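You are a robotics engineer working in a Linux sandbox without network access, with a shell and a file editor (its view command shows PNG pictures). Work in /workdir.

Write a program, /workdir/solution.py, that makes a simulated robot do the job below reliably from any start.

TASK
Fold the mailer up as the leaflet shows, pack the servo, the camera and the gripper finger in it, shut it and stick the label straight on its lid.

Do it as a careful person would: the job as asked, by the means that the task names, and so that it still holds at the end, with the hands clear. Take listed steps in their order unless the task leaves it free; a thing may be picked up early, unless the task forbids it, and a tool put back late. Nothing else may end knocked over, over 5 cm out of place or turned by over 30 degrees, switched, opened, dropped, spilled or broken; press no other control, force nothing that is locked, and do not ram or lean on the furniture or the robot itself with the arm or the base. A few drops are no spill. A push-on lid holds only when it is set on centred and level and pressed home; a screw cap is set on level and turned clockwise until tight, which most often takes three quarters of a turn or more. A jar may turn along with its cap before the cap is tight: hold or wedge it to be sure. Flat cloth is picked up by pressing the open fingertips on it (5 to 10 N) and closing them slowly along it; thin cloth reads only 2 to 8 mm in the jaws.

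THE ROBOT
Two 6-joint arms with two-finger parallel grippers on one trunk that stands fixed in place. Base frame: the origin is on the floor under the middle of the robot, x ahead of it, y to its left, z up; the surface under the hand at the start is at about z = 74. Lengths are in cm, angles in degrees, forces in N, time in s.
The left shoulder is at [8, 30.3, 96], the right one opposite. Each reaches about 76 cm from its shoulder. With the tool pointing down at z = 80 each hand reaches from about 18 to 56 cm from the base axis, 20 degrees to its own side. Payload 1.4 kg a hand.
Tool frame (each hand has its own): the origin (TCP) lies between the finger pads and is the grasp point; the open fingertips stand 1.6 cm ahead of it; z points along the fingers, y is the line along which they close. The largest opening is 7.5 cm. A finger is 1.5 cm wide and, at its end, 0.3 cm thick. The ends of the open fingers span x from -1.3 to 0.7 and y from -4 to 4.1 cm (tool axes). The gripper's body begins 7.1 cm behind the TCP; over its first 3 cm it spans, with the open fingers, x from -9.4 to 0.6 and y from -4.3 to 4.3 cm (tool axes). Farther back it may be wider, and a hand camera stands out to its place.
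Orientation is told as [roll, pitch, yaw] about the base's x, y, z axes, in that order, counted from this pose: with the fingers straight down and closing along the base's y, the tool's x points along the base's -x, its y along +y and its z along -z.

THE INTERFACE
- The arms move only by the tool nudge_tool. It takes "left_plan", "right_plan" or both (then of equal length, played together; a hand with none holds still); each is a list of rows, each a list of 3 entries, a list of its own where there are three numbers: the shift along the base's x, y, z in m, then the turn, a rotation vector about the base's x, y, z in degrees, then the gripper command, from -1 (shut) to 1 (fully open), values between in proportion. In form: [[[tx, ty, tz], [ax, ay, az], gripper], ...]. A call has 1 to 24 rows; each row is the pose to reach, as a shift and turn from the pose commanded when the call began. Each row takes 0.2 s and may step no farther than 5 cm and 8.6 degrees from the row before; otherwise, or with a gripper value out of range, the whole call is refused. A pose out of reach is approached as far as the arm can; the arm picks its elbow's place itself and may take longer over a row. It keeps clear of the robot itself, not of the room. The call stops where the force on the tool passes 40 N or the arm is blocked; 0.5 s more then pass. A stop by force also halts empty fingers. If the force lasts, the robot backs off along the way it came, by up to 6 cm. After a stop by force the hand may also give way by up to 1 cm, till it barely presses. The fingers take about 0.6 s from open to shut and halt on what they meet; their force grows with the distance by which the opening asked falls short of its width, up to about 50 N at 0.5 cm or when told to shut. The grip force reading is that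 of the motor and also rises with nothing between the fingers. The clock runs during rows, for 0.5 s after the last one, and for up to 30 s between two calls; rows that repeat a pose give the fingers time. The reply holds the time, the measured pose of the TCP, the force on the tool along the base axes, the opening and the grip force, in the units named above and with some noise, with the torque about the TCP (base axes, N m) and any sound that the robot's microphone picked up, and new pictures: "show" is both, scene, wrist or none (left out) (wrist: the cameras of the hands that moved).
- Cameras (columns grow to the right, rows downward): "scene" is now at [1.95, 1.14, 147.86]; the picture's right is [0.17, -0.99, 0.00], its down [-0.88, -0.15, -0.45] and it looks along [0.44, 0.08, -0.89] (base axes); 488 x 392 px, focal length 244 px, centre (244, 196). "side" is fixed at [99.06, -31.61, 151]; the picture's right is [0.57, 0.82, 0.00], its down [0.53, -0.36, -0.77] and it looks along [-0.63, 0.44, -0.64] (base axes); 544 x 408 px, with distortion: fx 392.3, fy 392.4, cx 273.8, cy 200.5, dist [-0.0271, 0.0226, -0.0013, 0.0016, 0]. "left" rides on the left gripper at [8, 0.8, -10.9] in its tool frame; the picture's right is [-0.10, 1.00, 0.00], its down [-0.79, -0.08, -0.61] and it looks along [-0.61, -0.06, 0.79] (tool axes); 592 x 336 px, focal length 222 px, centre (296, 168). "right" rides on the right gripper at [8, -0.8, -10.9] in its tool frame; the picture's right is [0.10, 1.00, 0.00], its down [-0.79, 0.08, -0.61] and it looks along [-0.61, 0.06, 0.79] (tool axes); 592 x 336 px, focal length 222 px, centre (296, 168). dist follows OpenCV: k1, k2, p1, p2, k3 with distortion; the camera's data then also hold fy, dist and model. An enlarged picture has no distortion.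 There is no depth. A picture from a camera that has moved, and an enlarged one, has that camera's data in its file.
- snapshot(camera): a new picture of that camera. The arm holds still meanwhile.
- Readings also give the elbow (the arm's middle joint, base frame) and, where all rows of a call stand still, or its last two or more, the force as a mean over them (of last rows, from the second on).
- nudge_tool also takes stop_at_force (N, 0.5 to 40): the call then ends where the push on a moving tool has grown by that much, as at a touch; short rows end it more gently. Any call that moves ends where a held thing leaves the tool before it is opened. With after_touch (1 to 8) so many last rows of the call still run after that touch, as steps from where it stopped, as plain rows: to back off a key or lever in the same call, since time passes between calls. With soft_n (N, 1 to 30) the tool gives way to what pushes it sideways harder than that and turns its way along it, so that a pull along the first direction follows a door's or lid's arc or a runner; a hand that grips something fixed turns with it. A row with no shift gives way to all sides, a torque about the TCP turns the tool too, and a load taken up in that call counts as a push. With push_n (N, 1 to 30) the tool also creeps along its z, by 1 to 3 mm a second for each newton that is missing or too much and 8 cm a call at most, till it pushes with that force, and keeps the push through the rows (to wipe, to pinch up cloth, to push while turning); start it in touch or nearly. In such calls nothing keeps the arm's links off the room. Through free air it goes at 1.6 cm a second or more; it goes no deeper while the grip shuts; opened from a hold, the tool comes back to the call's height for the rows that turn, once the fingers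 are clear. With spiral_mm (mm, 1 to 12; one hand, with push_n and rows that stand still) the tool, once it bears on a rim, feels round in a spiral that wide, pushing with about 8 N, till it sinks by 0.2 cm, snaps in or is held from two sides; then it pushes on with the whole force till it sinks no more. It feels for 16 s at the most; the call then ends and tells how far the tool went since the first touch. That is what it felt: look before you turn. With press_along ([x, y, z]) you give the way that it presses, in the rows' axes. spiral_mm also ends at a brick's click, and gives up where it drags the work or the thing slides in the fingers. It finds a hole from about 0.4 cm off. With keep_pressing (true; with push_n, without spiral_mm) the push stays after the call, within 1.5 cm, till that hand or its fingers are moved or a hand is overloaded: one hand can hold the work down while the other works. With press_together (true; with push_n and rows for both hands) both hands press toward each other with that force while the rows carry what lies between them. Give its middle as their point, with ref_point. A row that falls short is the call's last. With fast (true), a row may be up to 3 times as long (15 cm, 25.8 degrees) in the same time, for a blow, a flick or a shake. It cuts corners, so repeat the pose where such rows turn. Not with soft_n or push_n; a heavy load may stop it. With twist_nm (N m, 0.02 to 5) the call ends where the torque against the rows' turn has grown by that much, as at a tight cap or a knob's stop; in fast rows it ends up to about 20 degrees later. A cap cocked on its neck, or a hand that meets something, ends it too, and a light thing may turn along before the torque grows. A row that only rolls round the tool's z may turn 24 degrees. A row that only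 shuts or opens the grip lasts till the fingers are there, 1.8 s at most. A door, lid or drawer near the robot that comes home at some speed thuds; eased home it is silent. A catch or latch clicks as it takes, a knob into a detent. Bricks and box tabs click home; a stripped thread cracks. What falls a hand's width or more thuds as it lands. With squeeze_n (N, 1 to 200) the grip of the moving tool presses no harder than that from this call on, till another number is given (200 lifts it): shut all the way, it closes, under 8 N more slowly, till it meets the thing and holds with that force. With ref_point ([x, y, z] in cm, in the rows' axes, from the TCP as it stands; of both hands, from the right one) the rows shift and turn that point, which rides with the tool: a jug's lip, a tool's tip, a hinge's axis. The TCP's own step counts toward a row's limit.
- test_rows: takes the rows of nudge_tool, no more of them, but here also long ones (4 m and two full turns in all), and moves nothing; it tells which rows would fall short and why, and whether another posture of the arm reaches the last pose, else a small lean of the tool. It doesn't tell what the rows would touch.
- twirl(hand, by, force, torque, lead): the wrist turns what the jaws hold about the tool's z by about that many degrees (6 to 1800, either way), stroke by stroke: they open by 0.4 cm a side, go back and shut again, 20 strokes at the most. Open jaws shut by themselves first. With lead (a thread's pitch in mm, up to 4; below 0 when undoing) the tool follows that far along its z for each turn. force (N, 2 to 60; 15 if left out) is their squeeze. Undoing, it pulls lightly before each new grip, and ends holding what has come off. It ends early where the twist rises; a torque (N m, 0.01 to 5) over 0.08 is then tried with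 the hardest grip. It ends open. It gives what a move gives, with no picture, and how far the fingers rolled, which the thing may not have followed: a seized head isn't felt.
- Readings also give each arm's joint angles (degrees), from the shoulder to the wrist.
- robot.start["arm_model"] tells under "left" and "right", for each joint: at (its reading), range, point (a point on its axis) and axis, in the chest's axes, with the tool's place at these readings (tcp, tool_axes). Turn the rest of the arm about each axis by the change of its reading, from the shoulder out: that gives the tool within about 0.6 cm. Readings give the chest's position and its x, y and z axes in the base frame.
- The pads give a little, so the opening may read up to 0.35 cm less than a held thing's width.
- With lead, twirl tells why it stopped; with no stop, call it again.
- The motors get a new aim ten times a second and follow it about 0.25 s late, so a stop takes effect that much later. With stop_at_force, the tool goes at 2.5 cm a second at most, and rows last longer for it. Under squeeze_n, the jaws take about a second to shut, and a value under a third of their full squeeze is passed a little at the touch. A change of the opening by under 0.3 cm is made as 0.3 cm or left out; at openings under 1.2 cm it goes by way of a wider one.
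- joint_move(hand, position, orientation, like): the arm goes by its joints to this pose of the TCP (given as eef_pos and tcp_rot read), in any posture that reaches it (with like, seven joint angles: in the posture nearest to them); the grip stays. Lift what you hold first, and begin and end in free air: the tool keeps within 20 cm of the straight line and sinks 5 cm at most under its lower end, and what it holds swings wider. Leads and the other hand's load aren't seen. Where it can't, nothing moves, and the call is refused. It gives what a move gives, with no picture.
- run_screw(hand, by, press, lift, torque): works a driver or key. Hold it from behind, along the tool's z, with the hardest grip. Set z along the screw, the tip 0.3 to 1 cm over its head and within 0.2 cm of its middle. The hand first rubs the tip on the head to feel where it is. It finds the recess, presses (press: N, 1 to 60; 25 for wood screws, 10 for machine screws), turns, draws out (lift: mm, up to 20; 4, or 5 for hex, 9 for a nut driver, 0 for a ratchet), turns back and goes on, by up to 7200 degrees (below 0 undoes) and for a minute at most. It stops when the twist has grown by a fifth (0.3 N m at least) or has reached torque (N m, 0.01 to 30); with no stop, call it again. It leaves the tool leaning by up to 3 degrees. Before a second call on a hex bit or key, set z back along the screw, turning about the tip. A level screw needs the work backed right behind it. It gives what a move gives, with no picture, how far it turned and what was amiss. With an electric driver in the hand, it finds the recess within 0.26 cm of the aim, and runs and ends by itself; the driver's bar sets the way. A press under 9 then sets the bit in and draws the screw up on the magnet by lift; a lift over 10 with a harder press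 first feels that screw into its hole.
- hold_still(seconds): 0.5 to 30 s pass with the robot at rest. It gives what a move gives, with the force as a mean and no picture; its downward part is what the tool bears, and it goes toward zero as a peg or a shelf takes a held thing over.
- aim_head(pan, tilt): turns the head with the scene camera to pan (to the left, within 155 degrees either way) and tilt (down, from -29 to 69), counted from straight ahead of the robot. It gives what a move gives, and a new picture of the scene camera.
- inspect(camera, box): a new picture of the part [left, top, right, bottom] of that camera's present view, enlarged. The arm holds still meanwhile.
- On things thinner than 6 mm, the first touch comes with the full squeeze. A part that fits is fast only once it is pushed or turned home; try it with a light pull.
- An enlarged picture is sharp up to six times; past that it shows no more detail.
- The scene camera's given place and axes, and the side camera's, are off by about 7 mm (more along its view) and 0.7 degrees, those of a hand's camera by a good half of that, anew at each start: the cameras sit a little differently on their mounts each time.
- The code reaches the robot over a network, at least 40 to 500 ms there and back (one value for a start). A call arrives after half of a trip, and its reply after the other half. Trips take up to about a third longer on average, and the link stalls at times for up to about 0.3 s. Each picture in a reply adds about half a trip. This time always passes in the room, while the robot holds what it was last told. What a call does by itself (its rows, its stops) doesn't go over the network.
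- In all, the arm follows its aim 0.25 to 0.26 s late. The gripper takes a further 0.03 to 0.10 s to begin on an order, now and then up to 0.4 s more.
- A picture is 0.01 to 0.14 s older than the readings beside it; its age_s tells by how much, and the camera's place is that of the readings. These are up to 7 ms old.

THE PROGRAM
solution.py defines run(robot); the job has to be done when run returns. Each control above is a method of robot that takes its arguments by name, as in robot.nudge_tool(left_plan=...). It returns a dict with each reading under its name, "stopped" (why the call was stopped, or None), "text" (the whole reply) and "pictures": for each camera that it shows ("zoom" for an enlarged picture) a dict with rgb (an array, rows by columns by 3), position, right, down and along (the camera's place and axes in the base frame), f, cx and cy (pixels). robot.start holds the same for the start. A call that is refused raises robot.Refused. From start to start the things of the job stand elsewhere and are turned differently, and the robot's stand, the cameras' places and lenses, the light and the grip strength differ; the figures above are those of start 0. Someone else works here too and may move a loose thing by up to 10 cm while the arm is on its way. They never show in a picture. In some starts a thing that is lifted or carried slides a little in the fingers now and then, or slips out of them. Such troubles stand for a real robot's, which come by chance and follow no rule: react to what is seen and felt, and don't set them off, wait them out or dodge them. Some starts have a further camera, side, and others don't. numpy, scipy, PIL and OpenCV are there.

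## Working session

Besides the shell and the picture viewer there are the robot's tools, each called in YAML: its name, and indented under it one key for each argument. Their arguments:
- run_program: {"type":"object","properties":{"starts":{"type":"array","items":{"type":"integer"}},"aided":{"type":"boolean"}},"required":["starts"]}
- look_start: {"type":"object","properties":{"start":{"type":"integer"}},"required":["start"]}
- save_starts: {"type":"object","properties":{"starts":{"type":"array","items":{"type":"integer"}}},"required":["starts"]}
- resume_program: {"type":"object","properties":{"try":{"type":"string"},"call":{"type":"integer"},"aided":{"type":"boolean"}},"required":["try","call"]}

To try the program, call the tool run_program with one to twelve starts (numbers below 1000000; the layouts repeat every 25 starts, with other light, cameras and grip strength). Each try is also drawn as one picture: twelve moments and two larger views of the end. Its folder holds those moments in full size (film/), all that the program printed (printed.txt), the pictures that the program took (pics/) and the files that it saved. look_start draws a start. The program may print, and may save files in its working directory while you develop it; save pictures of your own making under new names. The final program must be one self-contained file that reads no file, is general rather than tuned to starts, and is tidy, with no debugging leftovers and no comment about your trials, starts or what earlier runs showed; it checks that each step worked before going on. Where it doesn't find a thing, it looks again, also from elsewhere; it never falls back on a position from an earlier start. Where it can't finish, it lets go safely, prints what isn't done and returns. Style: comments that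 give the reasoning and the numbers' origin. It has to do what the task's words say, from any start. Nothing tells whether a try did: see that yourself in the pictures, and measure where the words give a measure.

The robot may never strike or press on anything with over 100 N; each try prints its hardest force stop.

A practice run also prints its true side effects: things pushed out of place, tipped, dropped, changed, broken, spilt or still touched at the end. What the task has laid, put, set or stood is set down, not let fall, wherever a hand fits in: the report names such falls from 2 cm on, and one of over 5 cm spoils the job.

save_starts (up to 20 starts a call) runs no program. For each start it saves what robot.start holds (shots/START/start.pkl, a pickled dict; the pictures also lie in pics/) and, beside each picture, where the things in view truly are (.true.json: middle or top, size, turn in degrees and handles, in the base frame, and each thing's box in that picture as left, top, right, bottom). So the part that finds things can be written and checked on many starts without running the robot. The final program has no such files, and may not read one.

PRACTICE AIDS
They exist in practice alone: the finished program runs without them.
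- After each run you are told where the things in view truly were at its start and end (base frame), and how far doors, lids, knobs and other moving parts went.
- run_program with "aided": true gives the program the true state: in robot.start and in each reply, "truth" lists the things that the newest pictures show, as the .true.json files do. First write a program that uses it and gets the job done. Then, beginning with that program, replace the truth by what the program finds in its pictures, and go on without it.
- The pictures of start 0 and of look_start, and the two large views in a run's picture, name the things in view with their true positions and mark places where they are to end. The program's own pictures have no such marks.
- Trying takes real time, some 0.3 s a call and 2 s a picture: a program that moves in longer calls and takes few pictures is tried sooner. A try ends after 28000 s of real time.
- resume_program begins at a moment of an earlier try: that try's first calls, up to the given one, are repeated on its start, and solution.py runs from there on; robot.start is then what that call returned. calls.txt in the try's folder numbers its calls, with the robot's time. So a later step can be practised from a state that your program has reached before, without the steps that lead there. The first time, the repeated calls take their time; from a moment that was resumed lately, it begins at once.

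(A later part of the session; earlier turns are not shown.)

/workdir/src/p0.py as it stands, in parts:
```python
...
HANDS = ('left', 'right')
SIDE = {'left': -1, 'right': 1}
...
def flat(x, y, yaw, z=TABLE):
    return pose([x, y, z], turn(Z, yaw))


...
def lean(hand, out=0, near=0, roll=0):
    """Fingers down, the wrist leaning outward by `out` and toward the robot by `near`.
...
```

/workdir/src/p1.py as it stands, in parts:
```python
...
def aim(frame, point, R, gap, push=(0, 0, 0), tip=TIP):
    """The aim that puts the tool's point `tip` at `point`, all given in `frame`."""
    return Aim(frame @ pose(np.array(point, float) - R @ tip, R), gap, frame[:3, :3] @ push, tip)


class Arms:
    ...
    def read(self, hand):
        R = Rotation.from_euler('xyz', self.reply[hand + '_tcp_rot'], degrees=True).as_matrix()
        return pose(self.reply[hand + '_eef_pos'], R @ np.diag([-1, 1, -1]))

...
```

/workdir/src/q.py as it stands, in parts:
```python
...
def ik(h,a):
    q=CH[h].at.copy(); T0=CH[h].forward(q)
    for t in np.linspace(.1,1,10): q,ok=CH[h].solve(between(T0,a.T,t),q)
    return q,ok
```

```bash
cd /workdir/src; cat p5.py p6.py
```

```text
# ---------------------------------------------------------------- folding

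# A crease springs back to a little over half of the angle that it was bent by, and takes
# 2 to 4 N at a panel's edge. The pushes below are these forces along the panel's arc.
PALM = vec(0.6, 0, -7.1)    # where the gripper's body meets the root of the fingers


def each(part, value):
    return {f'{h} {part}': value for h in HANDS}


class Folder(Dragger):
    """Folds the blank into an open box."""

    def pinch(self, hand, goal, least=0.1):
        """Shuts the fingers and checks that there is card between them; card reads 0.2."""
        self.go(**{hand: goal}, hold=2)
        self.check_grip(hand, least)

    def check_grip(self, hand, least=0.1):
        if self.arms.gap(hand) < least:
            raise Failed(f'the {hand} hand has no card between its fingers')

    def check_bent(self, least, *names):
        for name in names:
            if self.folds[name] < least:
                raise Failed(f'the {name} stands at only {self.folds[name]:.0f} degrees')

    def check_follows(self, *hands, most=2.2):
        for hand in hands:
            if norm(self.arms.miss(hand)) > most:
                raise Failed(f'the {hand} hand is held up')

    def side_of_finger(self, hand, u, v, z, push=(0, 0), gap=2, out=8):
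        """The inner finger's tip at u to this hand's side, pushing (inward, upward)."""
        s, R = SIDE[hand], lean(hand, out)
        return self.at([s * u, v, z], R, gap, [-s * push[0], 0, push[1]], vec(0, s * np.sign(R[0, 1]) * gap / 2, 1.6))

    def bend_inner_walls(self):
        """Squeezes the blank between its two ends, so that friction lifts them, and bends them to 43 degrees.

        No finger gets under flat card. While both ends are held the blank is set on its place.
        """
        def edge(h, u, z, push=(0, 0)):
            return self.side_of_finger(h, u, 0, z, push)

        def arc(angle):
            across = min(3.5, angle / 8)
            push = 11 * cos(angle) + across * sin(angle), -11 * sin(angle) + across * cos(angle)
            return 17 + 6.6 * cos(angle), 6.8 * sin(angle), push

        loose = each('inner', (0, 60))
        self.approach(lambda: {h: [edge(h, 25.4, 12), edge(h, 25.4, 3)] for h in HANDS}, loose, step=4.5)
        if min(self.folds[name] for name in loose) < 33:
            self.both(edge, [(25.4, 1.2)])
            self.both(edge, [(25.4, 0, (0, -2.5))], step=0.4)
            self.both(edge, [(23.9, 0, (2, -2.5)), (23.6, 0, (11, -2))], step=0.5, ramp=1.5)
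            self.both(edge, map(arc, range(3, 22, 3)), step=0.5)
            self.M = self.work
            self.both(edge, [arc(21)], step=1, swing=2)
            self.both(edge, map(arc, (24, 27, 30, 34, 38, 42, 46, 50, 55, 60)), step=0.5)
            self.both(edge, [(21, 5.6, (2, 0)), (23, 5), (25, 6)], step=1)
            self.folds.update(each('inner', 43))
        self.both(edge, [(25, 10)])
        self.look(loose)
        self.check_bent(28, *loose)

    def fold_back_ears(self):
        """Lifts both back ears by friction, then gets under them and lays them over on the back wall."""
        def edge(h, u, z, push=(0, 0), gap=2, out=8):
            return self.side_of_finger(h, u, 9, z, push, gap, out)

        def arc(angle):
            push = np.interp(angle, [0, 15, 25, 40], [7.5, 7.5, 5.5, 3.5]), np.interp(angle, [0, 6, 30], [-1, 0.3, 0.5])
            return 9.49 + 5.6 * cos(angle), 5.8 * sin(angle), push

        def behind(angle, push):
            return (9.49 + 4.3 * cos(angle) + 0.5 * sin(angle), 0.14 + 4.3 * sin(angle) - 0.5 * cos(angle),
                    (push * sin(angle), push * cos(angle)), 0, np.interp(angle, [45, 110], [8, 20]))

        loose = each('back ear', (0, 110))
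        self.approach(lambda: {h: [edge(h, 17, 11)] for h in HANDS}, loose)
        if min(self.folds[name] for name in loose) < 70:
            self.both(edge, [(16.6, 1.2)])
            self.both(edge, [(16.6, 0, (0, -2.5))], step=0.4)
            self.both(edge, [(15.3, 0, (2, -2.5)), (15.1, 0, (7.5, -2))], step=0.5, ramp=1.5)
            self.both(edge, map(arc, (3, 6, 9, 12, 15, 18, 21, 25, 30, 35, 40)), step=0.5)
            self.both(edge, [(15, 3.5, (0.5, 0)), (17, 3)], step=1)
            self.both(edge, [(16.5, 3, (0, 0), 0), (16.3, 0.3, (0, 0), 0)], step=1.5)
            self.both(edge, [(15, 0.4, (1.5, 0), 0), (14.4, 1.3, (2, 0.3), 0), (13.3, 2.4, (1.8, 0.5), 0),
                             (11.8, 3.6, (1.8, 0.4), 0)], step=0.7)
            self.both(edge, [behind(a, 2 + (a - 90) / 160) for a in (90, 110, 130, 150, 162, 172)], step=1, hold=2)
            self.both(edge, [behind(a, f) for a, f in ((160, 2), (140, 1.3), (120, 0.7), (100, 0), (80, 0))]
                      + [(13, 11, (0, 0), 0), (20, 12, (0, 0), 0)], step=2)
            self.folds.update(each('back ear', 90))
            self.look(loose)
        self.check_bent(70, *loose)

    def raise_front_wall(self):
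        """The left hand presses the floor down; the right one lifts the front wall and bends it far over."""
        def holder(z=CARD, push=(0, 0, 0)):
            return self.at([-2.5, 3, z], lean('left', 30), 0, push)

        def edge(v, z, push=(0, 0), gap=2):
            R = lean('right', 0, 7, 90)
            return self.at([2.2, v, z], R, gap, [0, *push], vec(0, -np.sign(R[1, 1]) * gap / 2, 1.6))

        def arc(angle):
            return edge(-6.15 - 6.65 * cos(angle), 6.8 * sin(angle),
                        (np.interp(angle, [0, 15, 25], [14, 14, 11]), np.interp(angle, [0, 10, 20], [-1, 0.5, 1])))

        def behind(angle, push):
            normal = vec(0, sin(angle), cos(angle))
            point = vec(np.interp(angle, [60, 110], [2.2, 4.5]), -6.15 - 5.6 * cos(angle), 0.14 + 5.6 * sin(angle))
            R = lean('right', np.interp(angle, [60, 110], [0, 25]), np.interp(angle, [60, 150], [7, 3]), 90)
            return self.at(point - 0.45 * normal, R, 0, push * normal)

        def against(path, **how):
            """The holder leans against most of the push, or its soft arm would give way."""
            self.go(right=path, left=[holder().but(push=-26 * Z - 0.8 * a.push * [1, 1, 0]) for a in path], **how)

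        loose = {'front': (0, 90)}
        self.approach(lambda: dict(left=[holder(10)], right=[edge(-13, 12)]), loose)
        if self.folds['front'] < 60:
            self.go(left=holder(1.5), right=[edge(-14.2, 8), edge(-14.2, 1.2)])
            self.go(left=[holder(CARD, -2 * Z), holder(CARD, -26 * Z)], right=edge(-14.2, 0, (0, -2.5)), step=0.5, ramp=3)
            if self.folds['front'] < 15:
                against([edge(-13, 0, (2, -2.5)), edge(-12.8, 0, (14, -2))], step=0.5, ramp=1.5)
                against([arc(a) for a in range(3, 25, 3)], step=0.5)
                against([edge(-12.8, 2.2, (1, 0)), edge(-14.2, 2)], step=1, ramp=3)
            # The wall now stands a centimetre off the table, and the fingers take it lower down.
            against([edge(-13.8, 2, gap=0), edge(-13.7, 0, (0, -1), 0)], step=1)
            against([edge(-13, 0, (3, -1), 0), edge(-12.7, 0.9, (5, 0.5), 0), edge(-11.7, 2.5, (4.5, 1.5), 0),
                     edge(-10.4, 3.8, (4, 1.5), 0)], step=0.7)
            against([behind(a, np.interp(a, [65, 135, 150], [3.3, 4.5, 9])) for a in (65, 90, 115, 135, 148)],
                    step=1.2, hold=2)
            against([behind(a, f) for a, f in ((135, 3), (110, 1.5), (85, 0), (65, 0))], step=2)
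            self.folds['front'] = 78
        self.go(right=self.at([9, -10, 12], lean('right', 20, 5, 90), 0), left=[holder(), holder(10)], ramp=5)
        self.look(loose)
        self.check_bent(60, 'front')
        self.folds['front'] = 78

    def fold_front_ear(self, hand):
        """The other hand holds the front wall while this one swings its ear round against it."""
        other, s, name = OTHER[hand], SIDE[hand], f'{hand} front ear'
        tilt = 90 - 79

        def clamp(gap, push=(0, 0, 0)):
            point = vec(-s * 6, -6.15 - 5.3 * sin(tilt), 0.14 + 5.3 * cos(tilt))
            return self.at(point, lean(other, 22, tilt, 90), gap, push, TCP)

        def behind(angle, push=0, off=0.9):
            wall = self.M @ about(vec(0, -6.15, 0.14), U, tilt)
            along, normal = vec(s * cos(angle), sin(angle), 0), vec(-s * sin(angle), cos(angle), 0)
            R = lean(hand, np.interp(angle, [0, 90, 170], [32, 30, 20]), np.interp(angle, [0, 90, 160], [0, -5, -10]),
                     np.interp(angle, [60, 140], [90, 0]))
            return aim(wall, vec(s * 9.49, -6.15, 3.6) + 4 * along - off * normal, R, 0, push * normal)

        def against(path, **how):
            self.go(**{hand: path, other: [clamp(0).but(push=-13 * Z - 0.8 * a.push * [1, 1, 0]) for a in path]}, **how)

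        self.approach(lambda: {other: [clamp(4.5).but(back=7)], hand: [behind(-3, off=2.2).but(back=10)]})
        self.go(**{other: clamp(4.5)})
        self.pinch(other, clamp(0))
        # Meanwhile the box goes back to where the hands reach all of it, with 4 cm of table before it.
        self.M = flat(max(38.5, self.edge + 10.2), self.work[1, 3], -90)
        self.go(**{other: clamp(0), hand: behind(-3, off=2.2).but(back=10)}, step=1.2, swing=2, hold=1)
        self.go(**{other: clamp(0, -13 * Z)}, ramp=3, trim=0.6)
        self.look()
        against([behind(-3, off=2.2).but(back=7), behind(-3, off=2.2)])
        against([behind(a, np.interp(a, [-3, 12, 170], [0, 2, 2.5])) for a in range(0, 169, 12)], step=1.5, hold=2)
        self.check_follows(hand)
        against([behind(a, f) for a, f in ((165, 2), (150, 1.5), (135, 1), (120, 0.6), (105, 0), (90, 0))], step=2)
        self.folds[name] = 92
        self.go(**{hand: [behind(90, off=1.4), behind(90, off=1.4).but(back=9)], other: clamp(0)}, ramp=4)
        self.go(**{other: clamp(2.5)}, hold=1)
        self.go(**{other: clamp(2.5).but(back=7)})

    def back_ear(self, hand, wall, attitude, gap, push=0):
        """Astride a back ear, with the back wall at the angle `wall`; at attitude 90 along the wall's normal."""
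        frame = self.M @ about(vec(0, 6.15, 0.14), U, wall)
        return aim(frame, [SIDE[hand] * 9.45, 9.5, 4.3], lean(hand, 0, attitude - 90), gap, tip=TCP).but(push=-push * Z)

    def raise_back_wall(self):
        """Raises the back wall by its ears, the right hand halfway and the left one fully; the left holds on."""
        def take(hand, wall, attitude):
            self.go(**{hand: self.back_ear(hand, wall, attitude, 3.5)})
            self.pinch(hand, self.back_ear(hand, wall, attitude, 0))

        def hover(hand, wall, attitude):
            return self.back_ear(hand, wall, attitude + 8, 3.5).but(back=5)

        aside = {h: self.at([SIDE[h] * 19, -3, 14], lean(h, 15, 15), 3.5) for h in HANDS}
        self.go(**aside, step=4)
        self.look({'back': (0, 70)})
        if self.folds['back'] < 25:
            start, half = self.folds['back'], 42
            # Farther from the robot, the hand must lean to reach.
            attitude = 90 + np.clip(2.5 * (self.M[0, 3] - 39) + 0.6 * self.M[1, 3], 0, 14)
            self.approach(lambda: dict(right=hover('right', start, attitude)))
            take('right', start, attitude)
            self.go(right=[self.back_ear('right', a, attitude, 0, 4) for a in np.linspace(start, half, 6)[1:]], step=1.5)
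            self.folds['back'] = half
            self.go(left=hover('left', half, 47))
            take('left', half, 47)
            self.go(right=self.back_ear('right', half, attitude, 3), left=self.back_ear('left', half, 47, 0, 4), hold=1)
            self.go(right=[self.back_ear('right', half, 70, 3.5).but(back=6), aside['right']])
        else:
            half = self.folds['back']
            self.go(left=hover('left', half, 47))
            take('left', half, 47)
        self.go(left=[self.back_ear('left', a, 47, 0, 5) for a in np.linspace(half, 92, 6)[1:]], step=1.5)
        self.go(left=self.back_ear('left', 92, 47, 0, 12), ramp=3)
        self.folds['back'] = 90
        self.check_grip('left')

    def raise_side_wall(self, hand):
        """Pulls an outer wall up by its inner wall; let go, it rests at about 40 degrees."""
        s = SIDE[hand]

        def inner(wall, slope, gap, push=0, beyond=0):
            radius = 3.9 + beyond
            R = lean(hand, 90 - slope)
            R = turn(R[:, 1] * np.sign(R[0, 1]), 30) @ R
            point = s * (9.83 + 7.4 * cos(wall) + radius * cos(slope)), -1.5, 0.15 + 7.4 * sin(wall) + radius * sin(slope)
            return self.at(point, R, gap, [-s * push * sin(wall), 0, push * cos(wall)])

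        self.approach(lambda: {hand: inner(0, 65, 5, beyond=7)}, {f'{hand} wall': (0, 50)})
        if self.folds[f'{hand} wall'] < 22:
            self.go(**{hand: inner(0, 58, 5, beyond=-0.8)})
            self.pinch(hand, inner(0, 62, 0, beyond=-0.5))
            self.go(**{hand: [inner(w, a, 0, 2.5, -0.5) for w, a in ((20, 70), (45, 82), (62, 92), (76, 100))]},
                    step=1.5, hold=2)
            self.check_grip(hand)
            self.go(**{hand: inner(48, 85, 0)}, step=1.5)
            self.go(**{hand: inner(48, 85, 3)})
            self.folds.update({f'{hand} wall': 38, f'{hand} inner': 39})
        self.go(**{hand: inner(48, 85, 3, beyond=5)})

    def roll_inner_wall(self, hand):
        """One finger pushes the outer wall up while the other rolls the inner wall over the ears."""
        s = SIDE[hand]

        def tips(inside, outside, push=(0, 0), v=2.8, near=45):
            span, middle = np.subtract(outside, inside), np.add(outside, inside) / 2
            R = lean(hand, -heading(span))
            R = turn(R[:, 1] * np.sign(R[0, 1]), near) @ R
            return self.at([s * middle[0], v, middle[1]], R, min(7.5, norm(span)), [-s * push[0], 0, push[1]])

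        def rolled(angle, outside, push):
            return tips((9.5 + 4.3 * cos(angle) + 0.2 * sin(angle), 6.9 + 4.3 * sin(angle) - 0.2 * cos(angle)),
                        outside, push)

        self.go(**{hand: [tips((19.5, 16), (22, 15.5), v=1, near=35), tips((19.5, 8), (22, 7.3))]})
        self.go(**{hand: [tips((15.5, 8.3), (20.5, 6), (0.5, 0)), tips((12, 9.1), (17.2, 5.5), (1.3, 0))]}, step=1.5)
        self.folds.update({f'{hand} wall': 80, f'{hand} inner': 60})
        self.go(**{hand: tips((9, 9.4), (14.2, 5.7), (2, -0.5))}, step=1.5)
        self.go(**{hand: tips((6.8, 9.2), (11.6, 5.4), (2.5, -1))}, step=1.5)
        for waypoint in ((160, (10.4, 4.6), (3, -2)), (180, (10, 4.2), (3, -3)), (200, (10, 3.8), (3, -3)),
                         (220, (10, 3.3), (3, -3)), (240, (10, 3), (2.5, -4)), (255, (10, 2.8), (2, -4))):
            self.go(**{hand: rolled(*waypoint)}, step=1, hold=1)
            self.check_follows(hand)
        self.folds.update({f'{hand} wall': 90, f'{hand} rim': 90, f'{hand} inner': 90})

    def seat_inner_wall(self, hand):
        """The palm presses the wall's top down, with the fingers shut on it, till the tabs click home."""
< truncated lines 270-273 >
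...lean(hand, 0, near), gap, [-s, 0, -push], PALM)

        self.arms.heard = ''
        self.go(**{hand: palm(7.3, 1.7, 10, 52)}, step=0.5, hold=1)
        for _ in range(3):
            self.go(**{hand: palm(7.3, 0, 8)}, hold=4, ramp=5, options=dict(squeeze_n=7))
            for push in (22, 30):
                if 'click' not in self.arms.heard:
                    self.go(**{hand: palm(7.1, 0, push)}, hold=5, ramp=3)
            # With the fingers loose, the inner wall slides down between them.
            self.go(**{hand: palm(7.1, 1.5, 30)}, hold=8, ramp=3)
            if 'click' in self.arms.heard:
                break
        self.go(**{hand: palm(7.5, 2.5, 0)}, ramp=5, options=dict(squeeze_n=200))
        if 'click' not in self.arms.heard:
            raise Failed(f'the {hand} wall\'s tabs did not click home')

    def side_wall(self, hand, gap, push=0, z=4.5, v=-1):
        return self.at([SIDE[hand] * 9.5, v, z], lean(hand, 0, 25), gap, [0, 0, -push], TCP)

    def fold_right_side(self):
        self.raise_back_wall()
        self.raise_side_wall('right')
        self.roll_inner_wall('right')
        self.seat_inner_wall('right')
        self.go(right=self.side_wall('right', 2.5))
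        self.pinch('right', self.side_wall('right', 0), 0.6)
        self.go(right=self.side_wall('right', 0, 10), left=self.back_ear('left', 92, 47, 0), ramp=4)
        self.go(left=self.back_ear('left', 92, 47, 2.5), hold=1)
        self.go(left=[self.arms.aim['left'].but(shift=6.5 * Z), self.at([-20, -3, 14], lean('left', 15, 25), 3.5)])

    def fold_left_side(self):
        if self.arms.aim['right'].gap > 0:
            self.approach(lambda: dict(right=self.side_wall('right', 3.5, z=11, v=-4)))
            self.go(right=self.side_wall('right', 3.5))
            self.pinch('right', self.side_wall('right', 0), 0.6)
            self.go(right=self.side_wall('right', 0, 10), ramp=4)
        self.raise_side_wall('left')
        self.roll_inner_wall('left')
        self.seat_inner_wall('left')
        self.go(left=self.side_wall('left', 2.5), right=self.side_wall('right', 0), ramp=4)
        self.pinch('left', self.side_wall('left', 0), 0.6)
        # The lid is shut best a little farther from the robot, so both hands slide the box there.
        self.M = flat(44, np.clip(self.M[1, 3], -1, 2), -90)
        self.both(self.side_wall, [(0,)], step=1.2, swing=2)
        self.both(self.side_wall, [(0,)], trim=0.8, hold=1)
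        self.both(self.side_wall, [(3,)], hold=1)
        self.both(self.side_wall, [(3, 0, 12, -4.5)])


# ---------------------------------------------------------------- packing, shutting, labelling

LID_TOP = 6.9       # of the shut lid
LABEL_U = 2.5       # where the leaflet shows the label on the lid, its long side from front to back


def lid_edge(lid):
    """The crease between lid and tuck flap, with the lid that far down from upright."""
    return vec(0, 6.15 - 11.94 * sin(lid), 6.95 + 11.94 * cos(lid))


class Job(Folder):
    """Packs the box, shuts it and labels it."""

    def pack(self, name):
        u = BERTHS[name][0]
        for _ in range(5):
            self.park()
            self.look()
            self.find_spare(name, self.spares[name][:2, 3])
            if np.all(np.abs(apply(inv(self.M), self.spares[name][:3, 3])[:2]) < (9, 6)):
                return
            way = self.packing_grip(name, self.spares[name])
            if way is None:
                self.set_aside(name, footprint(self.M, [box(-20, 20, -14, 14)]))
            elif self.take(name, way):
                break
        else:
            raise Failed(f'the {name} could not be taken')
        _, near, v = way

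        def berth(side=u):
            return self.M @ flat(side, v, 0, CARD)

        # Low over the table for as long as can be; then over the side wall, 7.1 high, and in.
        self.carry(over(berth(-17), near, 0, 3.5, -2), swing=8)
        self.look()
        self.carry([over(berth(-16), near, 0, 8.3, -2.5), over(berth(0.8 * u), near, 0, 8.3, -2.5),
                    over(berth(), near, 0, 3, -0.6)], step=2.5)
        gap = self.set_down(berth(), near)
        self.spares[name] = berth() @ inv(grip_frame(name, np.eye(4), way[0]))
        self.go(left=[over(berth(0.8 * u), near, gap, 9, -2.5), over(berth(-15), near, gap, 12, -4)])

    def check_packed(self):
        """All three must lie inside; one that is seen elsewhere on the table is packed again."""
        self.park()
        view = self.zoom(self.M[:3, 3] + 2 * Z, 15)
        for name in SPARES:
            if spot_spare(view, name, self.M[:2, 3] - 11, self.M[:2, 3] + 11)[0] < 1.6:
                self.pack(name)

    def wing(self, hand, bend, gap, back=0, push=0, lid=0, out=42):
        s = SIDE[hand]
        frame = self.M @ about(vec(0, 6.15, 6.95), U, lid)
        point = s * (8.72 + 4.4 * cos(bend)), 6.15 - 4.4 * sin(bend), 15.1
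        return aim(frame, point, turn(Z, -s * bend) @ lean(hand, out, 0, 90), gap, tip=TCP).but(back=back, push=-push * Z)

    def bend_wings(self):
        """Both hands turn the wings in, and by them lower the lid till they enter the box."""
        self.go(**{h: self.at([SIDE[h] * 21, 2, 22], lean(h, 35, 0, 70), 3.5) for h in HANDS}, step=4.5, swing=8)
        self.approach(lambda: {h: self.wing(h, 0, 3.5, 7) for h in HANDS})
        self.both(self.wing, [(0, 3.5)])
        self.both(self.wing, [(0, 0)], hold=2)
        for hand in HANDS:
            self.check_grip(hand)
        self.both(self.wing, [(bend, 0, 0, 1) for bend in (20, 35, 55, 70, 82, 94)], step=1.5)
        self.folds.update(each('wing', 90))
        self.both(self.wing, [(94, 0, 0, 2.5, lid) for lid in (5, 10, 15, 20, 25, 30, 34, 38)], step=1.5)
        self.folds['lid'] = 38
        self.check_follows(*HANDS)

    def backstop(self, push=0, off=0, z=4.5, u=1):
        """The left hand behind the back wall, which keeps the box from sliding away."""
        return self.at([u, 6.75 + off, z], lean('left', 45, -10, 90), 0, [0, -push, 0])

    def bend_flap(self):
        """The right hand takes the tuck flap from the side and bends it down; the left lets go of its wing."""
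        def flap(lid, bend, gap, back=0, push=(0, 0)):
            along = vec(0, -sin(lid + bend), cos(lid + bend))
            dip = np.interp(lid + bend, [38, 65, 100], [4.5, 3, 1.5])
            R = turn(Z, -1.5 * back) @ tool(vec(-cos(dip), 0, -sin(dip)), along)
            return self.at(lid_edge(lid) + 3.6 * along + (8.3 + back) * U, R, gap, [0, push[0], -push[1]], TCP)

        def let_go(hand):
            self.go(**{hand: self.wing(hand, 90, 1.5, lid=38)}, hold=1)
            self.go(**{hand: self.wing(hand, 90, 1.5, 3.3, lid=38, out=34)})

        self.go(right=self.wing('right', 91, 0, lid=38), left=self.wing('left', 93, 0, push=5, lid=38))
        let_go('right')
        self.go(right=self.at([16, -7, 15], lean('right', 25, 50, 20), 3))
        self.go(right=self.arms.by_joints('right', flap(38, 0, 3, 6), [10, 10, 140, -50, 12, 105]))
        self.go(right=flap(38, 0, 3))
        self.pinch('right', flap(38, 0, 0))
        self.go(right=flap(38, 0, 0, push=(0, 1)), left=self.wing('left', 91, 0, lid=38))
        let_go('left')
        self.go(left=[self.at([-16, -7, 14], lean('left', 25, 45, 25), 0), self.at([-15, 7, 12], lean('left', 35, 0, 80), 0),
                      self.backstop(0, 1.5, 8, -1.5), self.backstop(0, 0.8), self.backstop(0, 0.1)])
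        for lid, bend, push in ((40, 22, 2), (42, 50, 2), (42, 75, 2), (42, 104, 2), (40, 75, 1), (38, 52, 0)):
            self.go(right=flap(lid, bend, 0, push=(push, push / 2)), left=self.backstop(0.8 * push),
                    step=1.5, hold=1, trim=0.6)
        self.check_grip('right')
        self.go(right=flap(37, 49, 2.5), left=self.backstop(0, 0.3), hold=2)
        self.go(right=flap(37, 49, 2.5, 8))
        self.folds.update(lid=35, flap=48)

    def shut_lid(self):
        """One finger on the lid and one on the flap steer the flap behind the front wall; then the lid is pressed."""
        def astride(lid, bend, radius=5, lift=0, push=(0, 0), more=0, u=1):
            on_flap = (lid_edge(lid) + radius * vec(0, -sin(lid + bend), cos(lid + bend))
                       + (0.14 + more) * vec(0, cos(lid + bend), sin(lid + bend)))
            on_lid = lid_edge(lid) + 2.6 * vec(0, sin(lid), -cos(lid)) + (0.14 + lift + more) * vec(0, cos(lid), sin(lid))
            span = on_lid - on_flap
            gap, near = min(7.5, norm(span)), max(12, heading(span[1:]))
            return self.at(on_flap + vec(u, gap / 2 * cos(near), gap / 2 * sin(near)), lean('right', 12, near, 90),
                           gap, [0, push[0], -push[1]])

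        def on_lid(lid, push, lift=0):
            return self.at(lid_edge(lid) + 2 * vec(0, sin(lid), -cos(lid)) + vec(1, 0, 0.2 + lift),
                           lean('right', 20, 10, 90), 0, [0, 0, -push])

        self.go(right=self.arms.by_joints('right', astride(40, 48, lift=2, u=20).but(back=6), [20, 27, 99, 30, 70, -61]))
        self.look()
        self.go(right=astride(40, 48, lift=2).but(back=6), left=self.backstop(0, 0.1))
        for waypoint in ((40, 50, 5, 2, (0, 0.5)), (42, 65, 5, 1.5, (0.5, 1.5)), (44, 80, 5, 0.8, (1.5, 2.5)),
                         (46, 95, 5, 0.3, (2.5, 2.5)), (48, 108, 5, 0, (2.5, 2.5)), (51, 118, 4.7, 0, (2, 2.5)),
                         (58, 118, 4.4, 0, (2, 3)), (64, 116, 4, 0, (2, 3)), (70, 112, 3.3, 0, (2, 3))):
            self.go(right=astride(*waypoint), left=self.backstop(0.6 * waypoint[4][0]), step=0.7, hold=1, trim=0.6)
            self.folds.update(lid=waypoint[0], flap=waypoint[1])
        self.go(right=astride(70, 112, 3.3, more=0.8), left=self.backstop(0, 0.5), hold=2)
        self.go(right=[astride(70, 112, 3.3, more=0.8).but(back=4), on_lid(67, 0, 4), on_lid(67, 0, 1)])
        self.go(right=[on_lid(lid, push) for lid, push in ((72, 2), (80, 4), (88, 6), (90, 15))], step=0.7, hold=2)
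        self.folds.update(lid=90, flap=90)
        shut = self.arms.miss('right')[2] < 0.4
        self.go(right=[on_lid(90, 0), on_lid(90, 0, 6)], left=[self.backstop(0, 1), self.backstop(0, 1.5, 10, -5)], ramp=5)
        self.go(**{h: self.at([SIDE[h] * 19, -4, 17], lean(h, 20, 20, 70), 2) for h in HANDS}, step=4.5)
        self.look({'lid': (30, 90)})
        if not shut or self.folds['lid'] < 83:
            raise Failed('the lid is not shut')
        self.folds['lid'] = 90

    def take_label(self):
        """The lower finger lifts the label's free end; then the fingers shut on it and peel it off."""
        def low(v, z, gap):
            return aim(self.label, vec(0, v, z) + gap / 2 * vec(0, cos(33), sin(33)), lean('right', 0, 33, 90), gap)

        for _ in range(3):
            self.find_label()
            self.go(right=[low(-6, 11, 4), low(-6.5, 4, 4)], step=4.5, swing=8, hold=1)
            # The hand's own camera tells where the label lies to the fingers, also in height.
            seen, share = fit_label(self.snap('right'), self.label, 0.1)
            if share > 0.4:
                break
            self.go(right=low(-6, 11, 4))
            self.park('right')
        else:
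            raise Failed('the hand\'s camera does not see the label')
        self.label = seen
        self.go(right=low(-5.4, -1.2, 4))
        self.go(right=low(-5.2, -1.2, 4), trim=0.8)
        self.go(right=low(-3.3, -1.2, 4), step=0.5, trim=0.6)
        self.go(right=[low(-3.1, -0.3, 4), low(-2.6, 0.4, 4)], step=0.3, trim=0.6)
        self.go(right=[low(-2.5, 0.4, gap) for gap in (3.3, 2.6, 2, 1.4, 0.8, 0)], hold=2, trim=0.3)
        self.go(right=[low(v, z, 0) for v, z in ((-2.2, 1.5), (-1.3, 3), (-0.3, 4.5), (0.5, 6))], step=0.5)
        self.go(right=low(0.5, 10, 0), step=1.5)

    def stick_label(self):
        """Lays the label's far end on the lid, pins it there with the left hand, lets go and dabs it down."""
        def holding(v, z, gap=0):
            return self.at(vec(LABEL_U, v, LID_TOP + z) + gap / 2 * vec(0, cos(68), sin(68)), lean('right', 0, 68, 90), gap)

        def dab(v, z, push=0, u=LABEL_U):
            return self.at([u, v, LID_TOP + z], lean('left', 30, -5, 90), 0, [0, 0, -push])

        self.take_label()
        self.go(right=self.at([18, -3, 18], lean('right', 0, 45, 90), 0))
        self.look()
        self.approach(lambda: dict(right=holding(-1.8, 6), left=dab(5, 7, u=-5)))
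        self.go(right=holding(-1.8, 4), trim=0.8)
        for v, z in ((-1.75, 2.4), (-2.05, 1.3), (-2.15, 0.6)):
            self.go(right=holding(v, z), step=0.4, trim=0.6)
        self.go(left=[dab(3, 3), dab(3, 0.5)], step=1.5)
        self.go(left=dab(3, 0, 4), step=0.3, hold=1)
        self.go(right=holding(-2.15, 0.6, 1), hold=2)
        self.go(right=holding(-5.5, 0.9, 1), step=0.5)
        self.go(right=self.at([12, -7, 13], lean('right', 0, 50, 90), 1), step=2)
        # Wiping would drag the box along.
        last = 3
        for v in (0.5, -1.5, -3.2):
            self.go(left=[dab(last, 1), dab(v, 1), dab(v, 0, 6)], step=1, ramp=3, hold=1)
            last = v
        self.go(left=[dab(last, 0), dab(last, 5), dab(0, 9, u=-15)])
        self.park()
        frame, share = fit_label(self.zoom(apply(self.M, [0, 0, LID_TOP]), 13), self.M @ pose([LABEL_U, 0, LID_TOP]), 0.003)
        if share < 0.4:
            raise Failed('the label is not on the lid')

    def back_off(self):
        """Takes all force off, sets down what is held, and draws both hands back along their fingers."""
        for hand in HANDS:
            self.arms.restart(hand, self.arms.aim[hand].gap)
        self.held = None
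        for hand in HANDS:
            now = self.arms.aim[hand]
            loose = now.but(gap=min(7.5, self.arms.gap(hand) + 1.2))
            self.go(**{hand: loose}, hold=2, options=dict(squeeze_n=200))
            if now.T[2, 3] < TABLE + 20:
                self.go(**{hand: [loose.but(back=5), loose.but(back=5, shift=6 * Z)]})
        self.park()

    def steps(self):
        return [('measuring the blank', self.calibrate), ('finding the things', self.survey),
                ('laying the blank straight', self.lay_straight),
                ('bending the inner walls', self.bend_inner_walls),
                ('folding the back ears', self.fold_back_ears),
                ('raising the front wall', self.raise_front_wall),
                *((f'folding the {h} front ear', partial(self.fold_front_ear, h)) for h in HANDS[::-1]),
                ('folding the right side', self.fold_right_side), ('folding the left side', self.fold_left_side),
                *((f'packing the {name}', partial(self.pack, name)) for name in SPARES),
                ('checking what is packed', self.check_packed),
                ('bending the wings', self.bend_wings), ('bending the flap', self.bend_flap),
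                ('shutting the lid', self.shut_lid), ('sticking the label on', self.stick_label)]


def run(robot):
    job = Job(robot)
    for what, step in job.steps():
        step()
```

```bash
cd /workdir/src; cat harness.py dry.py fake.py q.py mk.sh; sed -n 266,276p p5.py; cat ../dev/last.sh
```

```text
# ======== development harness
import pickle,glob,os,time,traceback,sys
np.set_printoptions(legacy='1.25',suppress=True,precision=1,linewidth=250)
LOG=open('log.txt','w',buffering=1)
def log(*a): print(*a,file=LOG)
SHORT={'mailer front wall':'F','mailer back wall':'B','mailer lid':'lid','mailer tuck flap':'flap'}
MINE={'front':'F','back':'B','lid':'lid','flap':'flap'}
for sd in HANDS:
    for a,m,b_ in (('front ear','front ear','fe'),('back ear','back ear','be'),('outer wall','wall','o'),('wall top','rim','t'),('inner wall','inner','i'),('lid wing','wing','w')):
        SHORT[f'mailer {sd} {a}']=MINE[f'{sd} {m}']=sd[0].upper()+b_
class Proxy:
    def __init__(s,robot,n=0): s.robot=robot; s.start=robot.start; s.Refused=robot.Refused; s.n=n; s.truth={}; s.shown={}; s.t=0; s.pics=[]; s.text=''
    def __getattr__(s,name):
        def f(**k):
            r=getattr(s.robot,name)(**k); s.n+=1; s.t=r.get('t',s.t)
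            for t in r.get('truth') or []: s.truth[t['name']]=t
            s.text=' '.join(l[:110] for l in r['text'].split('\n') if l and not l.startswith(('t:','left_','right_','chest','head','left joints allow','right joints allow','truth','taken','stops so')) and 'times; it has' not in l and 'Enlarged' not in l)
            for c,p in (r.get('pictures') or {}).items(): s.pics.append((s.n,c,p))
            return r
        return f
    def news(s):
        o=''
        for k,t in s.truth.items():
            if k in SHORT:
                if abs(t['now']-s.shown.get(k,0))>2.5: s.shown[k]=t['now']; o+=f" {SHORT[k]}={t['now']:.0f}"
            elif k in ('mailer','label',*SPARES):
                v=vec(*t['centre'],t['yaw']/4,t['tilt']/4)
                if np.abs(v-s.shown.get(k,0)).max()>0.35: s.shown[k]=v; o+=f" {k[:3].upper()}({v[0]:.1f},{v[1]:.1f},{v[2]-74:.1f},{t['yaw']:.0f}"+(f",t{t['tilt']})" if t['tilt'] else ')')
        return o
def caller():
    names=[f.name for f in traceback.extract_stack() if f.name not in ('go','both','against','<lambda>','caller','look','approach','pinch','carry','dev_run','run','<module>','attempt','take_','step')]
    return names[-1][:14] if names else ''
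def _go(self,**k):
    P=self.arms.robot
    try: return Bench.go(self,**k)
    finally:
        o=''; F=self.M if self.M is not None else AHEAD
        for h in HANDS:
            if h in k:
                R=F[:3,:3].T; f=lambda v,p:','.join(f'{x:.{p}f}' for x in v)
                o+=f" {h[0]}[{f(apply(inv(F)@self.arms.true(h),self.arms.aim[h].tip),1)}] e[{f(R@self.arms.miss(h),1)}] F[{f(R@self.arms.force(h),0)}] g{self.arms.gap(h):.2f}"
        log(P.n,caller(),o.replace('-0.0','0').replace('0.0','0').replace('-0,','0,').replace('-0]','0]'),P.news(),P.text)
Job.go=_go
def _look(self,loose=None,hands=()):
    P=self.arms.robot; moved=Bench.look(self,loose,hands); t=P.truth.get('mailer')
    err=place(self.M)-[*t['centre'][:2],t['yaw']] if t else np.zeros(3); err[2]=wrap(err[2])
    log(P.n,'LOOK',place(self.M),'err',err,'n',self.dbg,'moved' if moved else '',{MINE[k]:round(self.folds.get(k,0)) for k in loose or ()} or '')
    return moved
_fit=fit_mailer
def fit_mailer(*a,**k):
    r=_fit(*a,**k); Job.dbg=r[2]; return r
Job.look=_look
_spot=spot_spare
def spot_spare(view,name,low,high):
    s,F=_spot(view,name,low,high); t=PROXY.truth.get(name)
    err=place(F)-[*t['centre'][:2],t['yaw']] if t else np.zeros(3); err[2]=wrap(err[2])
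    log(PROXY.n,'SPOT',name,f'{s:.2f}',place(F),'err',err); return s,F
_fl=fit_label
def fit_label(view,frame,rise):
    F,s=_fl(view,frame,rise); t=PROXY.truth.get('label')
    log(PROXY.n,'LABEL',f'{s:.2f}',place(F),f'{F[2,3]:.2f}',(t['centre'],t['yaw']) if t else ''); return F,s
_fr=fit_robot
def fit_robot(models,scene,shots,M):
    r=_fr(models,scene,shots,M); t=PROXY.truth.get('mailer')
    log('CAL',place(r[2]),(t['centre'],t['yaw']) if t else '',r[3],{h:models[h].at-r[0][h].at for h in HANDS}); return r
def dev_run(robot,resume=None,until=None,tries=1,shots=()):
    """resume: (run folder, step number)"""
    global PROXY
    first=0; states={}
    if resume:
        states=pickle.load(open(f'/workdir/runs/{resume[0]}/states.pkl','rb')); first=resume[1]; n,blob=states[first]; states={k:v for k,v in states.items() if k<=first}
        PROXY=Proxy(robot,n); job=Job.__new__(Job); d=pickle.loads(blob); arms=Arms.__new__(Arms); arms.__dict__=d.pop('arms'); job.__dict__=d; job.arms=arms; arms.robot=PROXY
        if 'left_eef_pos' in robot.start: arms.reply=robot.start
        def rebuild(cls,dd): o=cls.__new__(cls); o.__dict__=dd; return o
        arms.model={h:rebuild(Chain,c) for h,c in arms.model.items()}; arms.chain={h:rebuild(Chain,c) for h,c in arms.chain.items()}; arms.aim={h:rebuild(Aim,c) for h,c in arms.aim.items()}
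        job.overview=job.overview and rebuild(View,job.overview)
    else: PROXY=Proxy(robot); job=Job(PROXY)
    job.dbg=0
    def keep(i):
        d=dict(job.__dict__); a=dict(job.arms.__dict__); a.pop('robot'); a['reply']={k:v for k,v in a['reply'].items() if k!='pictures'}
        for k in ('model','chain','aim'): a[k]={h:v.__dict__ for h,v in a[k].items()}
        d['arms']=a; d['overview']=job.overview and job.overview.__dict__; d.pop('dbg',0)
        states[i]=(PROXY.n,pickle.dumps(d)); pickle.dump(states,open('states.pkl','wb'))
    del job.dbg
    try:
        for i,(what,step) in enumerate(job.steps()):
            if i<first: continue
            keep(i)
            if i==until: break
            log(f'=== {i} {what} call {PROXY.n} t {PROXY.t:.0f}',time.strftime('%H:%M:%S'))
            for k in range(tries):
                try: step(); break
                except (Failed,robot.Refused) as e:
                    log('FAILED',repr(e)); 
                    if k==tries-1: raise
                    job.back_off()
        log(f'=== end call {PROXY.n} t {PROXY.t:.0f}',time.strftime('%H:%M:%S'))
    except Exception as e:
        log(traceback.format_exc()[-700:] if not isinstance(e,Failed) else ''); print('STOP',repr(e))
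    log('STATE',' '.join(f"{SHORT[k]}={t['now']:.0f}" for k,t in PROXY.truth.items() if k in SHORT))
# kinematic dry run of the whole job with vision replaced by the truth: dry.py layouts [-v] [-u until]
import sys,os,pickle,time,traceback
sys.path.insert(0,'/workdir/src'); sys.path.insert(0,'/workdir/dev')
import fake
from lay import truth
from scipy.spatial import cKDTree
exec(''.join(open(f'/workdir/src/p{i}.py').read() for i in range(7)))
EDGES=[19.5,20,30,20,21,21,20.5,22,21.5,18,19,18,19.5,19,27,20.5,31.5,20,19.5,19,25,21,25.5,18.5,24.5]
verbose='-v' in sys.argv; until=int(sys.argv[sys.argv.index('-u')+1]) if '-u' in sys.argv else 99
class Dry(Job):
    def calibrate(s):
        T=s.T; s.M=flat(*T['mailer']['centre'][:2],T['mailer']['yaw']); s.park()
    def survey(s):
        T=s.T; s.edge=EDGES[s.n]; s.spares={k:flat(*T[k]['centre'][:2],T[k]['yaw']) for k in SPARES}; s.label=flat(*T['label']['centre'][:2],T['label']['yaw'],81.5)
        s.fixtures[:,:31]=PLATE
        v=View(s.arms.robot.start['pictures']['scene']); c=v.from_above(ROOM); P=ROOM.points()
        # leaflet: white cells at the back left, extended to the left
        w=cv2.morphologyEx((c['silver']&(c['white'])&(P[...,0]>50)&(P[...,1]>5)).astype(np.uint8),cv2.MORPH_OPEN,np.ones((3,3)))
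        x,y=LEAF[s.n]; s.fixtures[(P[...,0]>x)&(P[...,1]>y)]=TALL; s.fixtures[P[...,1]>YMAX[s.n]]=TALL
    def look(s,loose=None,hands=()):
        for k in loose or (): s.folds.setdefault(k,0)
        return False
    def find_spare(s,*a): pass
    def find_label(s): pass
    def snap(s,c): pass
    def zoom(s,*a): pass
    def check_grip(s,*a): pass
    def check_packed(s): pass
    def check_follows(s,*a,**k): pass
    def set_aside(s,name,k):
        was=place(s.spares[name]); Job.set_aside(s,name,k); print('   aside',name,was,'->',place(s.spares[name]))
    def stroke(s,route):
        was=place(s.M); Job.stroke(s,route); print('   stroke',was,'->',place(s.M))
    def take(s,name,way):
        s.cur=name; print('   take',name,way); return Job.take(s,name,way)
    def seat_inner_wall(s,h):
        s.click=True; Job.seat_inner_wall(s,h)
LEAF={0:(58,10),1:(60,12),2:(73,13),3:(59,14),4:(62,9),5:(64,21),6:(60,2),7:(62,14),8:(63,2),9:(55,11),10:(57,18),11:(55,0),12:(60,11),13:(58,6),14:(69,11),15:(61,8),16:(73,10),17:(58,0),18:(59,11),19:(58,9),20:(66,14),21:(61,7),22:(67,18),23:(57,21),24:(66,13)}
YMAX=[62,58,55,63,56,70,50,60,49,59,67,48,60,52,59,54,57,48,58,57,63,54,66,70,61]
spot_spare=lambda v,name,lo,hi:(3.5,J.spares[name])
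fit_label=lambda v,f,r:(f,1)
CLOUD=[]
for o in OUTLINES:
    g=np.stack(np.meshgrid(np.arange(o[:,0].min(),o[:,0].max()+.01,.4),np.arange(o[:,1].min(),o[:,1].max()+.01,.4)),-1).reshape(-1,2)
    CLOUD.append(raised(np.array([p for p in g if cv2.pointPolygonTest(o.astype(np.float32),tuple(map(float,p)),True)>-0.02]),.14))
def watch(h,parts,T,gap):
    out=[]
    if J.label is None: return out
    H=J.heights(0,(),mailer=False)
    for k,p in parts.items():
        u=ROOM.at(H,p); d=(p[:,2]-TABLE-u)[(u>0)&(u!=PLATE)]
        if len(d) and d.min()<0.3 and k not in('upper',): out.append((f'{h[0]} {k}-fixture',d.min()))
        if k not in('fa','fb') and p[:,2].min()<TABLE+1 and k!='upper': out.append((f'{h[0]} {k}-table',p[:,2].min()-TABLE))
    if verbose:
        pts=np.vstack([apply(F,c) for F,c in zip(folded(J.M,J.folds),CLOUD)]); ids=np.concatenate([[i]*len(c) for i,c in enumerate(CLOUD)]); tree=cKDTree(pts)
        for k,p in parts.items():
            if k in('fa','fb'): p=p[np.linalg.norm(p-apply(T,[0,0,1.6]),axis=1)>3+gap/2]
            d,i=tree.query(p,distance_upper_bound=0.5)
            if d.min()<0.5: out.append((f'{h[0]} {k}-{list(PANELS)[ids[i[d.argmin()]]]}',d.min()))
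    return out
for n in eval(sys.argv[1]):
    R=fake.Fake(n); R.watch=watch; R.check='-q' not in sys.argv; J=Dry(R); J.T=truth(n); J.n=n; print('#### layout',n)
    call=J.arms.call
    def c(name,**k):
        r=call(name,**k); J.arms.heard+='click'
        if getattr(J,'cur',None) and r['left_finger_gap']<0.1: J.arms.reply=dict(r,left_finger_gap=3)
        return r
    J.arms.call=c
    try:
        for i,(what,step) in enumerate(J.steps()):
            if i>=until: break
            t0=time.time()
            if verbose or R.check: print('  =',what,R.n,round(R.r['t']))
            step()
        print('   ok',R.n,round(R.r['t']),'work',place(J.work))
    except Failed as e: print('   FAILED',what,e,[f.name for f in traceback.extract_tb(e.__traceback__)][1:-3],traceback.extract_tb(e.__traceback__)[-5].line if len(traceback.extract_tb(e.__traceback__))>4 else '')
# kinematic stand-in for the robot: checks reach, hand-hand and hand-body clearance
import sys,pickle,os,runpy,json,glob,numpy as np
sys.path.insert(0,'/workdir/dev')
from base import *
import hand
from lay import truth
np.set_printoptions(legacy='1.25',suppress=True,precision=1,linewidth=200)
class Fake:
    class Refused(Exception): pass
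    def __init__(s,n):
        s.start=pickle.load(open(f'/workdir/shots/{n}/start.pkl','rb')); s.start['truth']=list(truth(n).values()); s.r=dict(s.start); s.r['text']=''; s.n=0; s.fake=n
        s.ch={h:Chain(s.start['arm_model'][h],np.array(s.start['chest position'])) for h in HANDS}
        s.T={h:pose(s.r[h+'_eef_pos'],from_rpy(s.r[h+'_tcp_rot'])) for h in HANDS}
        s.q={h:np.array(s.r[h+'_joint angles'])[[0,1,3,4,5,6]] for h in HANDS}; s.watch=None; s.check=True
    def nudge_tool(s,left_plan=None,right_plan=None,**k):
        s.r=dict(s.r); s.n+=1; T0=dict(s.T); N=len(left_plan or right_plan); worst={}
        for i in range(N):
            for h,pl in (('left',left_plan),('right',right_plan)):
                if pl is None: continue
                d,a,g=pl[i]; T=pose(T0[h][:3,3]+100*np.array(d),from_rotvec(a)@T0[h][:3,:3]); q,e=s.ch[h].solve(T,s.q[h])
                if e>0.1: print('ROW SHORT',s.n,h,i,T[:3,3].round(1),q.round(0),e)
                s.T[h],s.q[h]=T,q
                s.r[h+'_eef_pos']=T[:3,3].tolist(); s.r[h+'_tcp_rot']=to_rpy(T[:3,:3]).tolist(); s.r[h+'_joint angles']=np.insert(q,2,0).tolist(); s.r[h+'_finger_gap']=3.75*(g+1)
            if s.check and (N-1-i)%3==0:
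                A={h:hand.arm(h,s.q[h],s.r[h+'_finger_gap']) for h in HANDS}; found=[]
                if np.linalg.norm(s.T['left'][:3,3]-s.T['right'][:3,3])<45:
                    d=hand.dist(A['left'],A['right'])
                    if d[0]<3: found.append((f'hands {d[1]}-{d[2]}',d[0]))
                for h,pl in (('left',left_plan),('right',right_plan)):
                    if pl is None: continue
                    for kp,p in A[h].items():
                        db=np.hypot(np.maximum(p[:,0]-15,0),np.maximum(p[:,2]-89.5,0)).min()
                        if db<1 and kp not in('upper','fore'): found.append((f'{h[0]} {kp}-beam',db))
                    m=np.minimum(s.q[h]-s.ch[h].range[:,0],s.ch[h].range[:,1]-s.q[h])
                    if m.min()<5: found.append((f'{h[0]} J{m.argmin()+1}',m.min()))
                    if s.watch: found+=s.watch(h,A[h],s.T[h],s.r[h+'_finger_gap'])
                for kk,d in found: worst[kk]=min(worst.get(kk,99),d)
        if worst: print('  ',s.n,' '.join(f'[{k} {d:.1f}]' for k,d in worst.items()))
        s.r['t']+=0.5+0.2*N
        return s.r
    def __getattr__(s,n):
        if n.startswith('__'): raise AttributeError(n)
        def f(**k):
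            s.n+=1; r=dict(s.r); r['pictures']=dict(s.start['pictures'],zoom=s.start['pictures']['scene']); return r
        return f
if __name__=='__main__':
    os.makedirs('/tmp/dry',exist_ok=True); os.chdir('/tmp/dry')
    R=Fake(int(sys.argv[1])); runpy.run_path('/workdir/solution.py')['run'](R); print('dry ok',R.r['t'])
exec(open('p0.py').read()+open('p1.py').read())
import pickle,sys
sys.path.insert(0,'/workdir/dev')
np.set_printoptions(legacy='1.25',suppress=True,precision=1,linewidth=200)
ST=pickle.load(open('/workdir/shots/9/start.pkl','rb')); CH={h:Chain(ST['arm_model'][h],np.array(ST['chest position'])) for h in HANDS}
def ik(h,a):
    q=CH[h].at.copy(); T0=CH[h].forward(q)
    for t in np.linspace(.1,1,10): q,ok=CH[h].solve(between(T0,a.T,t),q)
    return q,ok
#!/bin/bash
# usage: mk.sh "dev_run arguments"  (no argument: the plain program)
cd /workdir/src; cat p0.py p1.py p2.py p3.py p4.py p5.py p6.py > ../solution.py
if [ $# -gt 0 ]; then cat harness.py >> ../solution.py; [ -f extra.py ] && cat extra.py >> ../solution.py; echo "def run(robot): dev_run(robot,$1)" >> ../solution.py; fi
python3 -c "import ast;ast.parse(open('/workdir/solution.py').read())"
        self.folds.update({f'{hand} wall': 90, f'{hand} rim': 90, f'{hand} inner': 90})

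    def seat_inner_wall(self, hand):
        """The palm presses the wall's top down, with the fingers shut on it, till the tabs click home."""
        s = SIDE[hand]

        def palm(z, gap, push, near=54):
            return self.at([s * 9.5, -3.2, z], lean(hand, 0, near), gap, [-s, 0, -push], PALM)

        self.arms.heard = ''
        self.go(**{hand: palm(7.3, 1.7, 10, 52)}, step=0.5, hold=1)
#!/bin/bash
# usage: last.sh [cols] [scale]
d=$(ls -d /workdir/runs/* | tail -1); echo $d; date; cut -c1-230 $d/log.txt
cd /workdir/dev; python3 -c "
from vis import *
import glob,os
f=sorted(glob.glob('$d/z*.png'))
if f: sheet(f,${1:-4},'t.png',${2:-0.8},[os.path.basename(x)[:-4] for x in f])"
```

View /workdir/start0/pics/000_scene.png

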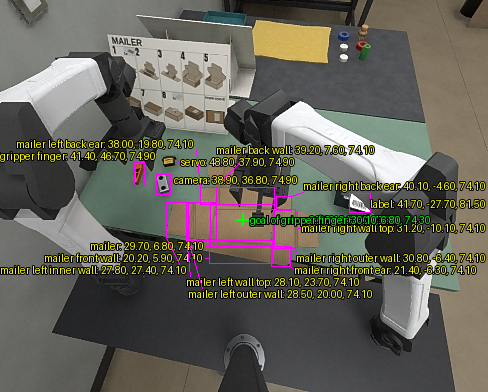

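```bash
cd /workdir/src; cat > /tmp/a.py <<'E'
exec(open('q.py').read())
AHEAD=flat(39,0,-90)
for u,v,z,o,n,r in [(36,-14,26,0,6,10),(38,-13,29,6,0,10),(38,-13,26,0,6,10),(39,-14,26,0,6,10),(39,-14,24,0,6,10),(38,-13,27,0,12,10),(38,-14,28,0,15,10),(40,-14,25,0,10,10)]:
    print((u,v,z,o,n,r),[ik(h,aim(AHEAD,[SIDE[h]*u,v,z],lean(h,o,n,r),0)) for h in HANDS])
print(CH['left'].range)
E
python3 /tmp/a.py
```

```text
(36, -14, 26, 0, 6, 10) [(array([-13.8, -12.3, 106.6,  79.9,  88.6, -23.7]), True), (array([-13.7, -12.3, 106.6,  79.9,  88.6, -23.7]), True)]
(38, -13, 29, 6, 0, 10) [(array([-20.6,  -0.4,  89.7,  88. ,  84.4, -30.7]), False), (array([-20.6,  -0.4,  89.7,  88. ,  84.4, -30.7]), False)]
(38, -13, 26, 0, 6, 10) [(array([-17.9,  -9. , 103.9,  79.4,  88.2, -27.8]), True), (array([-17.9,  -9. , 104. ,  79.3,  88.2, -27.8]), True)]
(39, -14, 26, 0, 6, 10) [(array([-21.1, -10.3, 105. ,  79.7,  87.8, -31. ]), True), (array([-21. , -10.3, 105. ,  79.7,  87.9, -30.9]), True)]
(39, -14, 24, 0, 6, 10) [(array([-21.1, -10.8, 110. ,  75.2,  87.8, -31. ]), True), (array([-21. , -10.8, 110. ,  75.2,  87.9, -30.9]), True)]
(38, -13, 27, 0, 12, 10) [(array([-19.5, -14.1, 105.5,  77.2,  86. , -29.1]), True), (array([-19.5, -14.1, 105.5,  77.2,  86. , -29.1]), True)]
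(38, -14, 28, 0, 15, 10) [(array([-21.4, -18.2, 106.3,  78. ,  84.6, -30.8]), True), (array([-21.4, -18.2, 106.3,  77.9,  84.6, -30.7]), True)]
(40, -14, 25, 0, 10, 10) [(array([-24.7, -13.3, 109.5,  74.7,  85.8, -34.4]), True), (array([-24.7, -13.3, 109.5,  74.7,  85.8, -34.3]), True)]
[[-148.  173.]
 [ -88.  118.]
 [   2.  175.]
 [ -88.   88.]
 [   2.  178.]
 [-118.  118.]]
```

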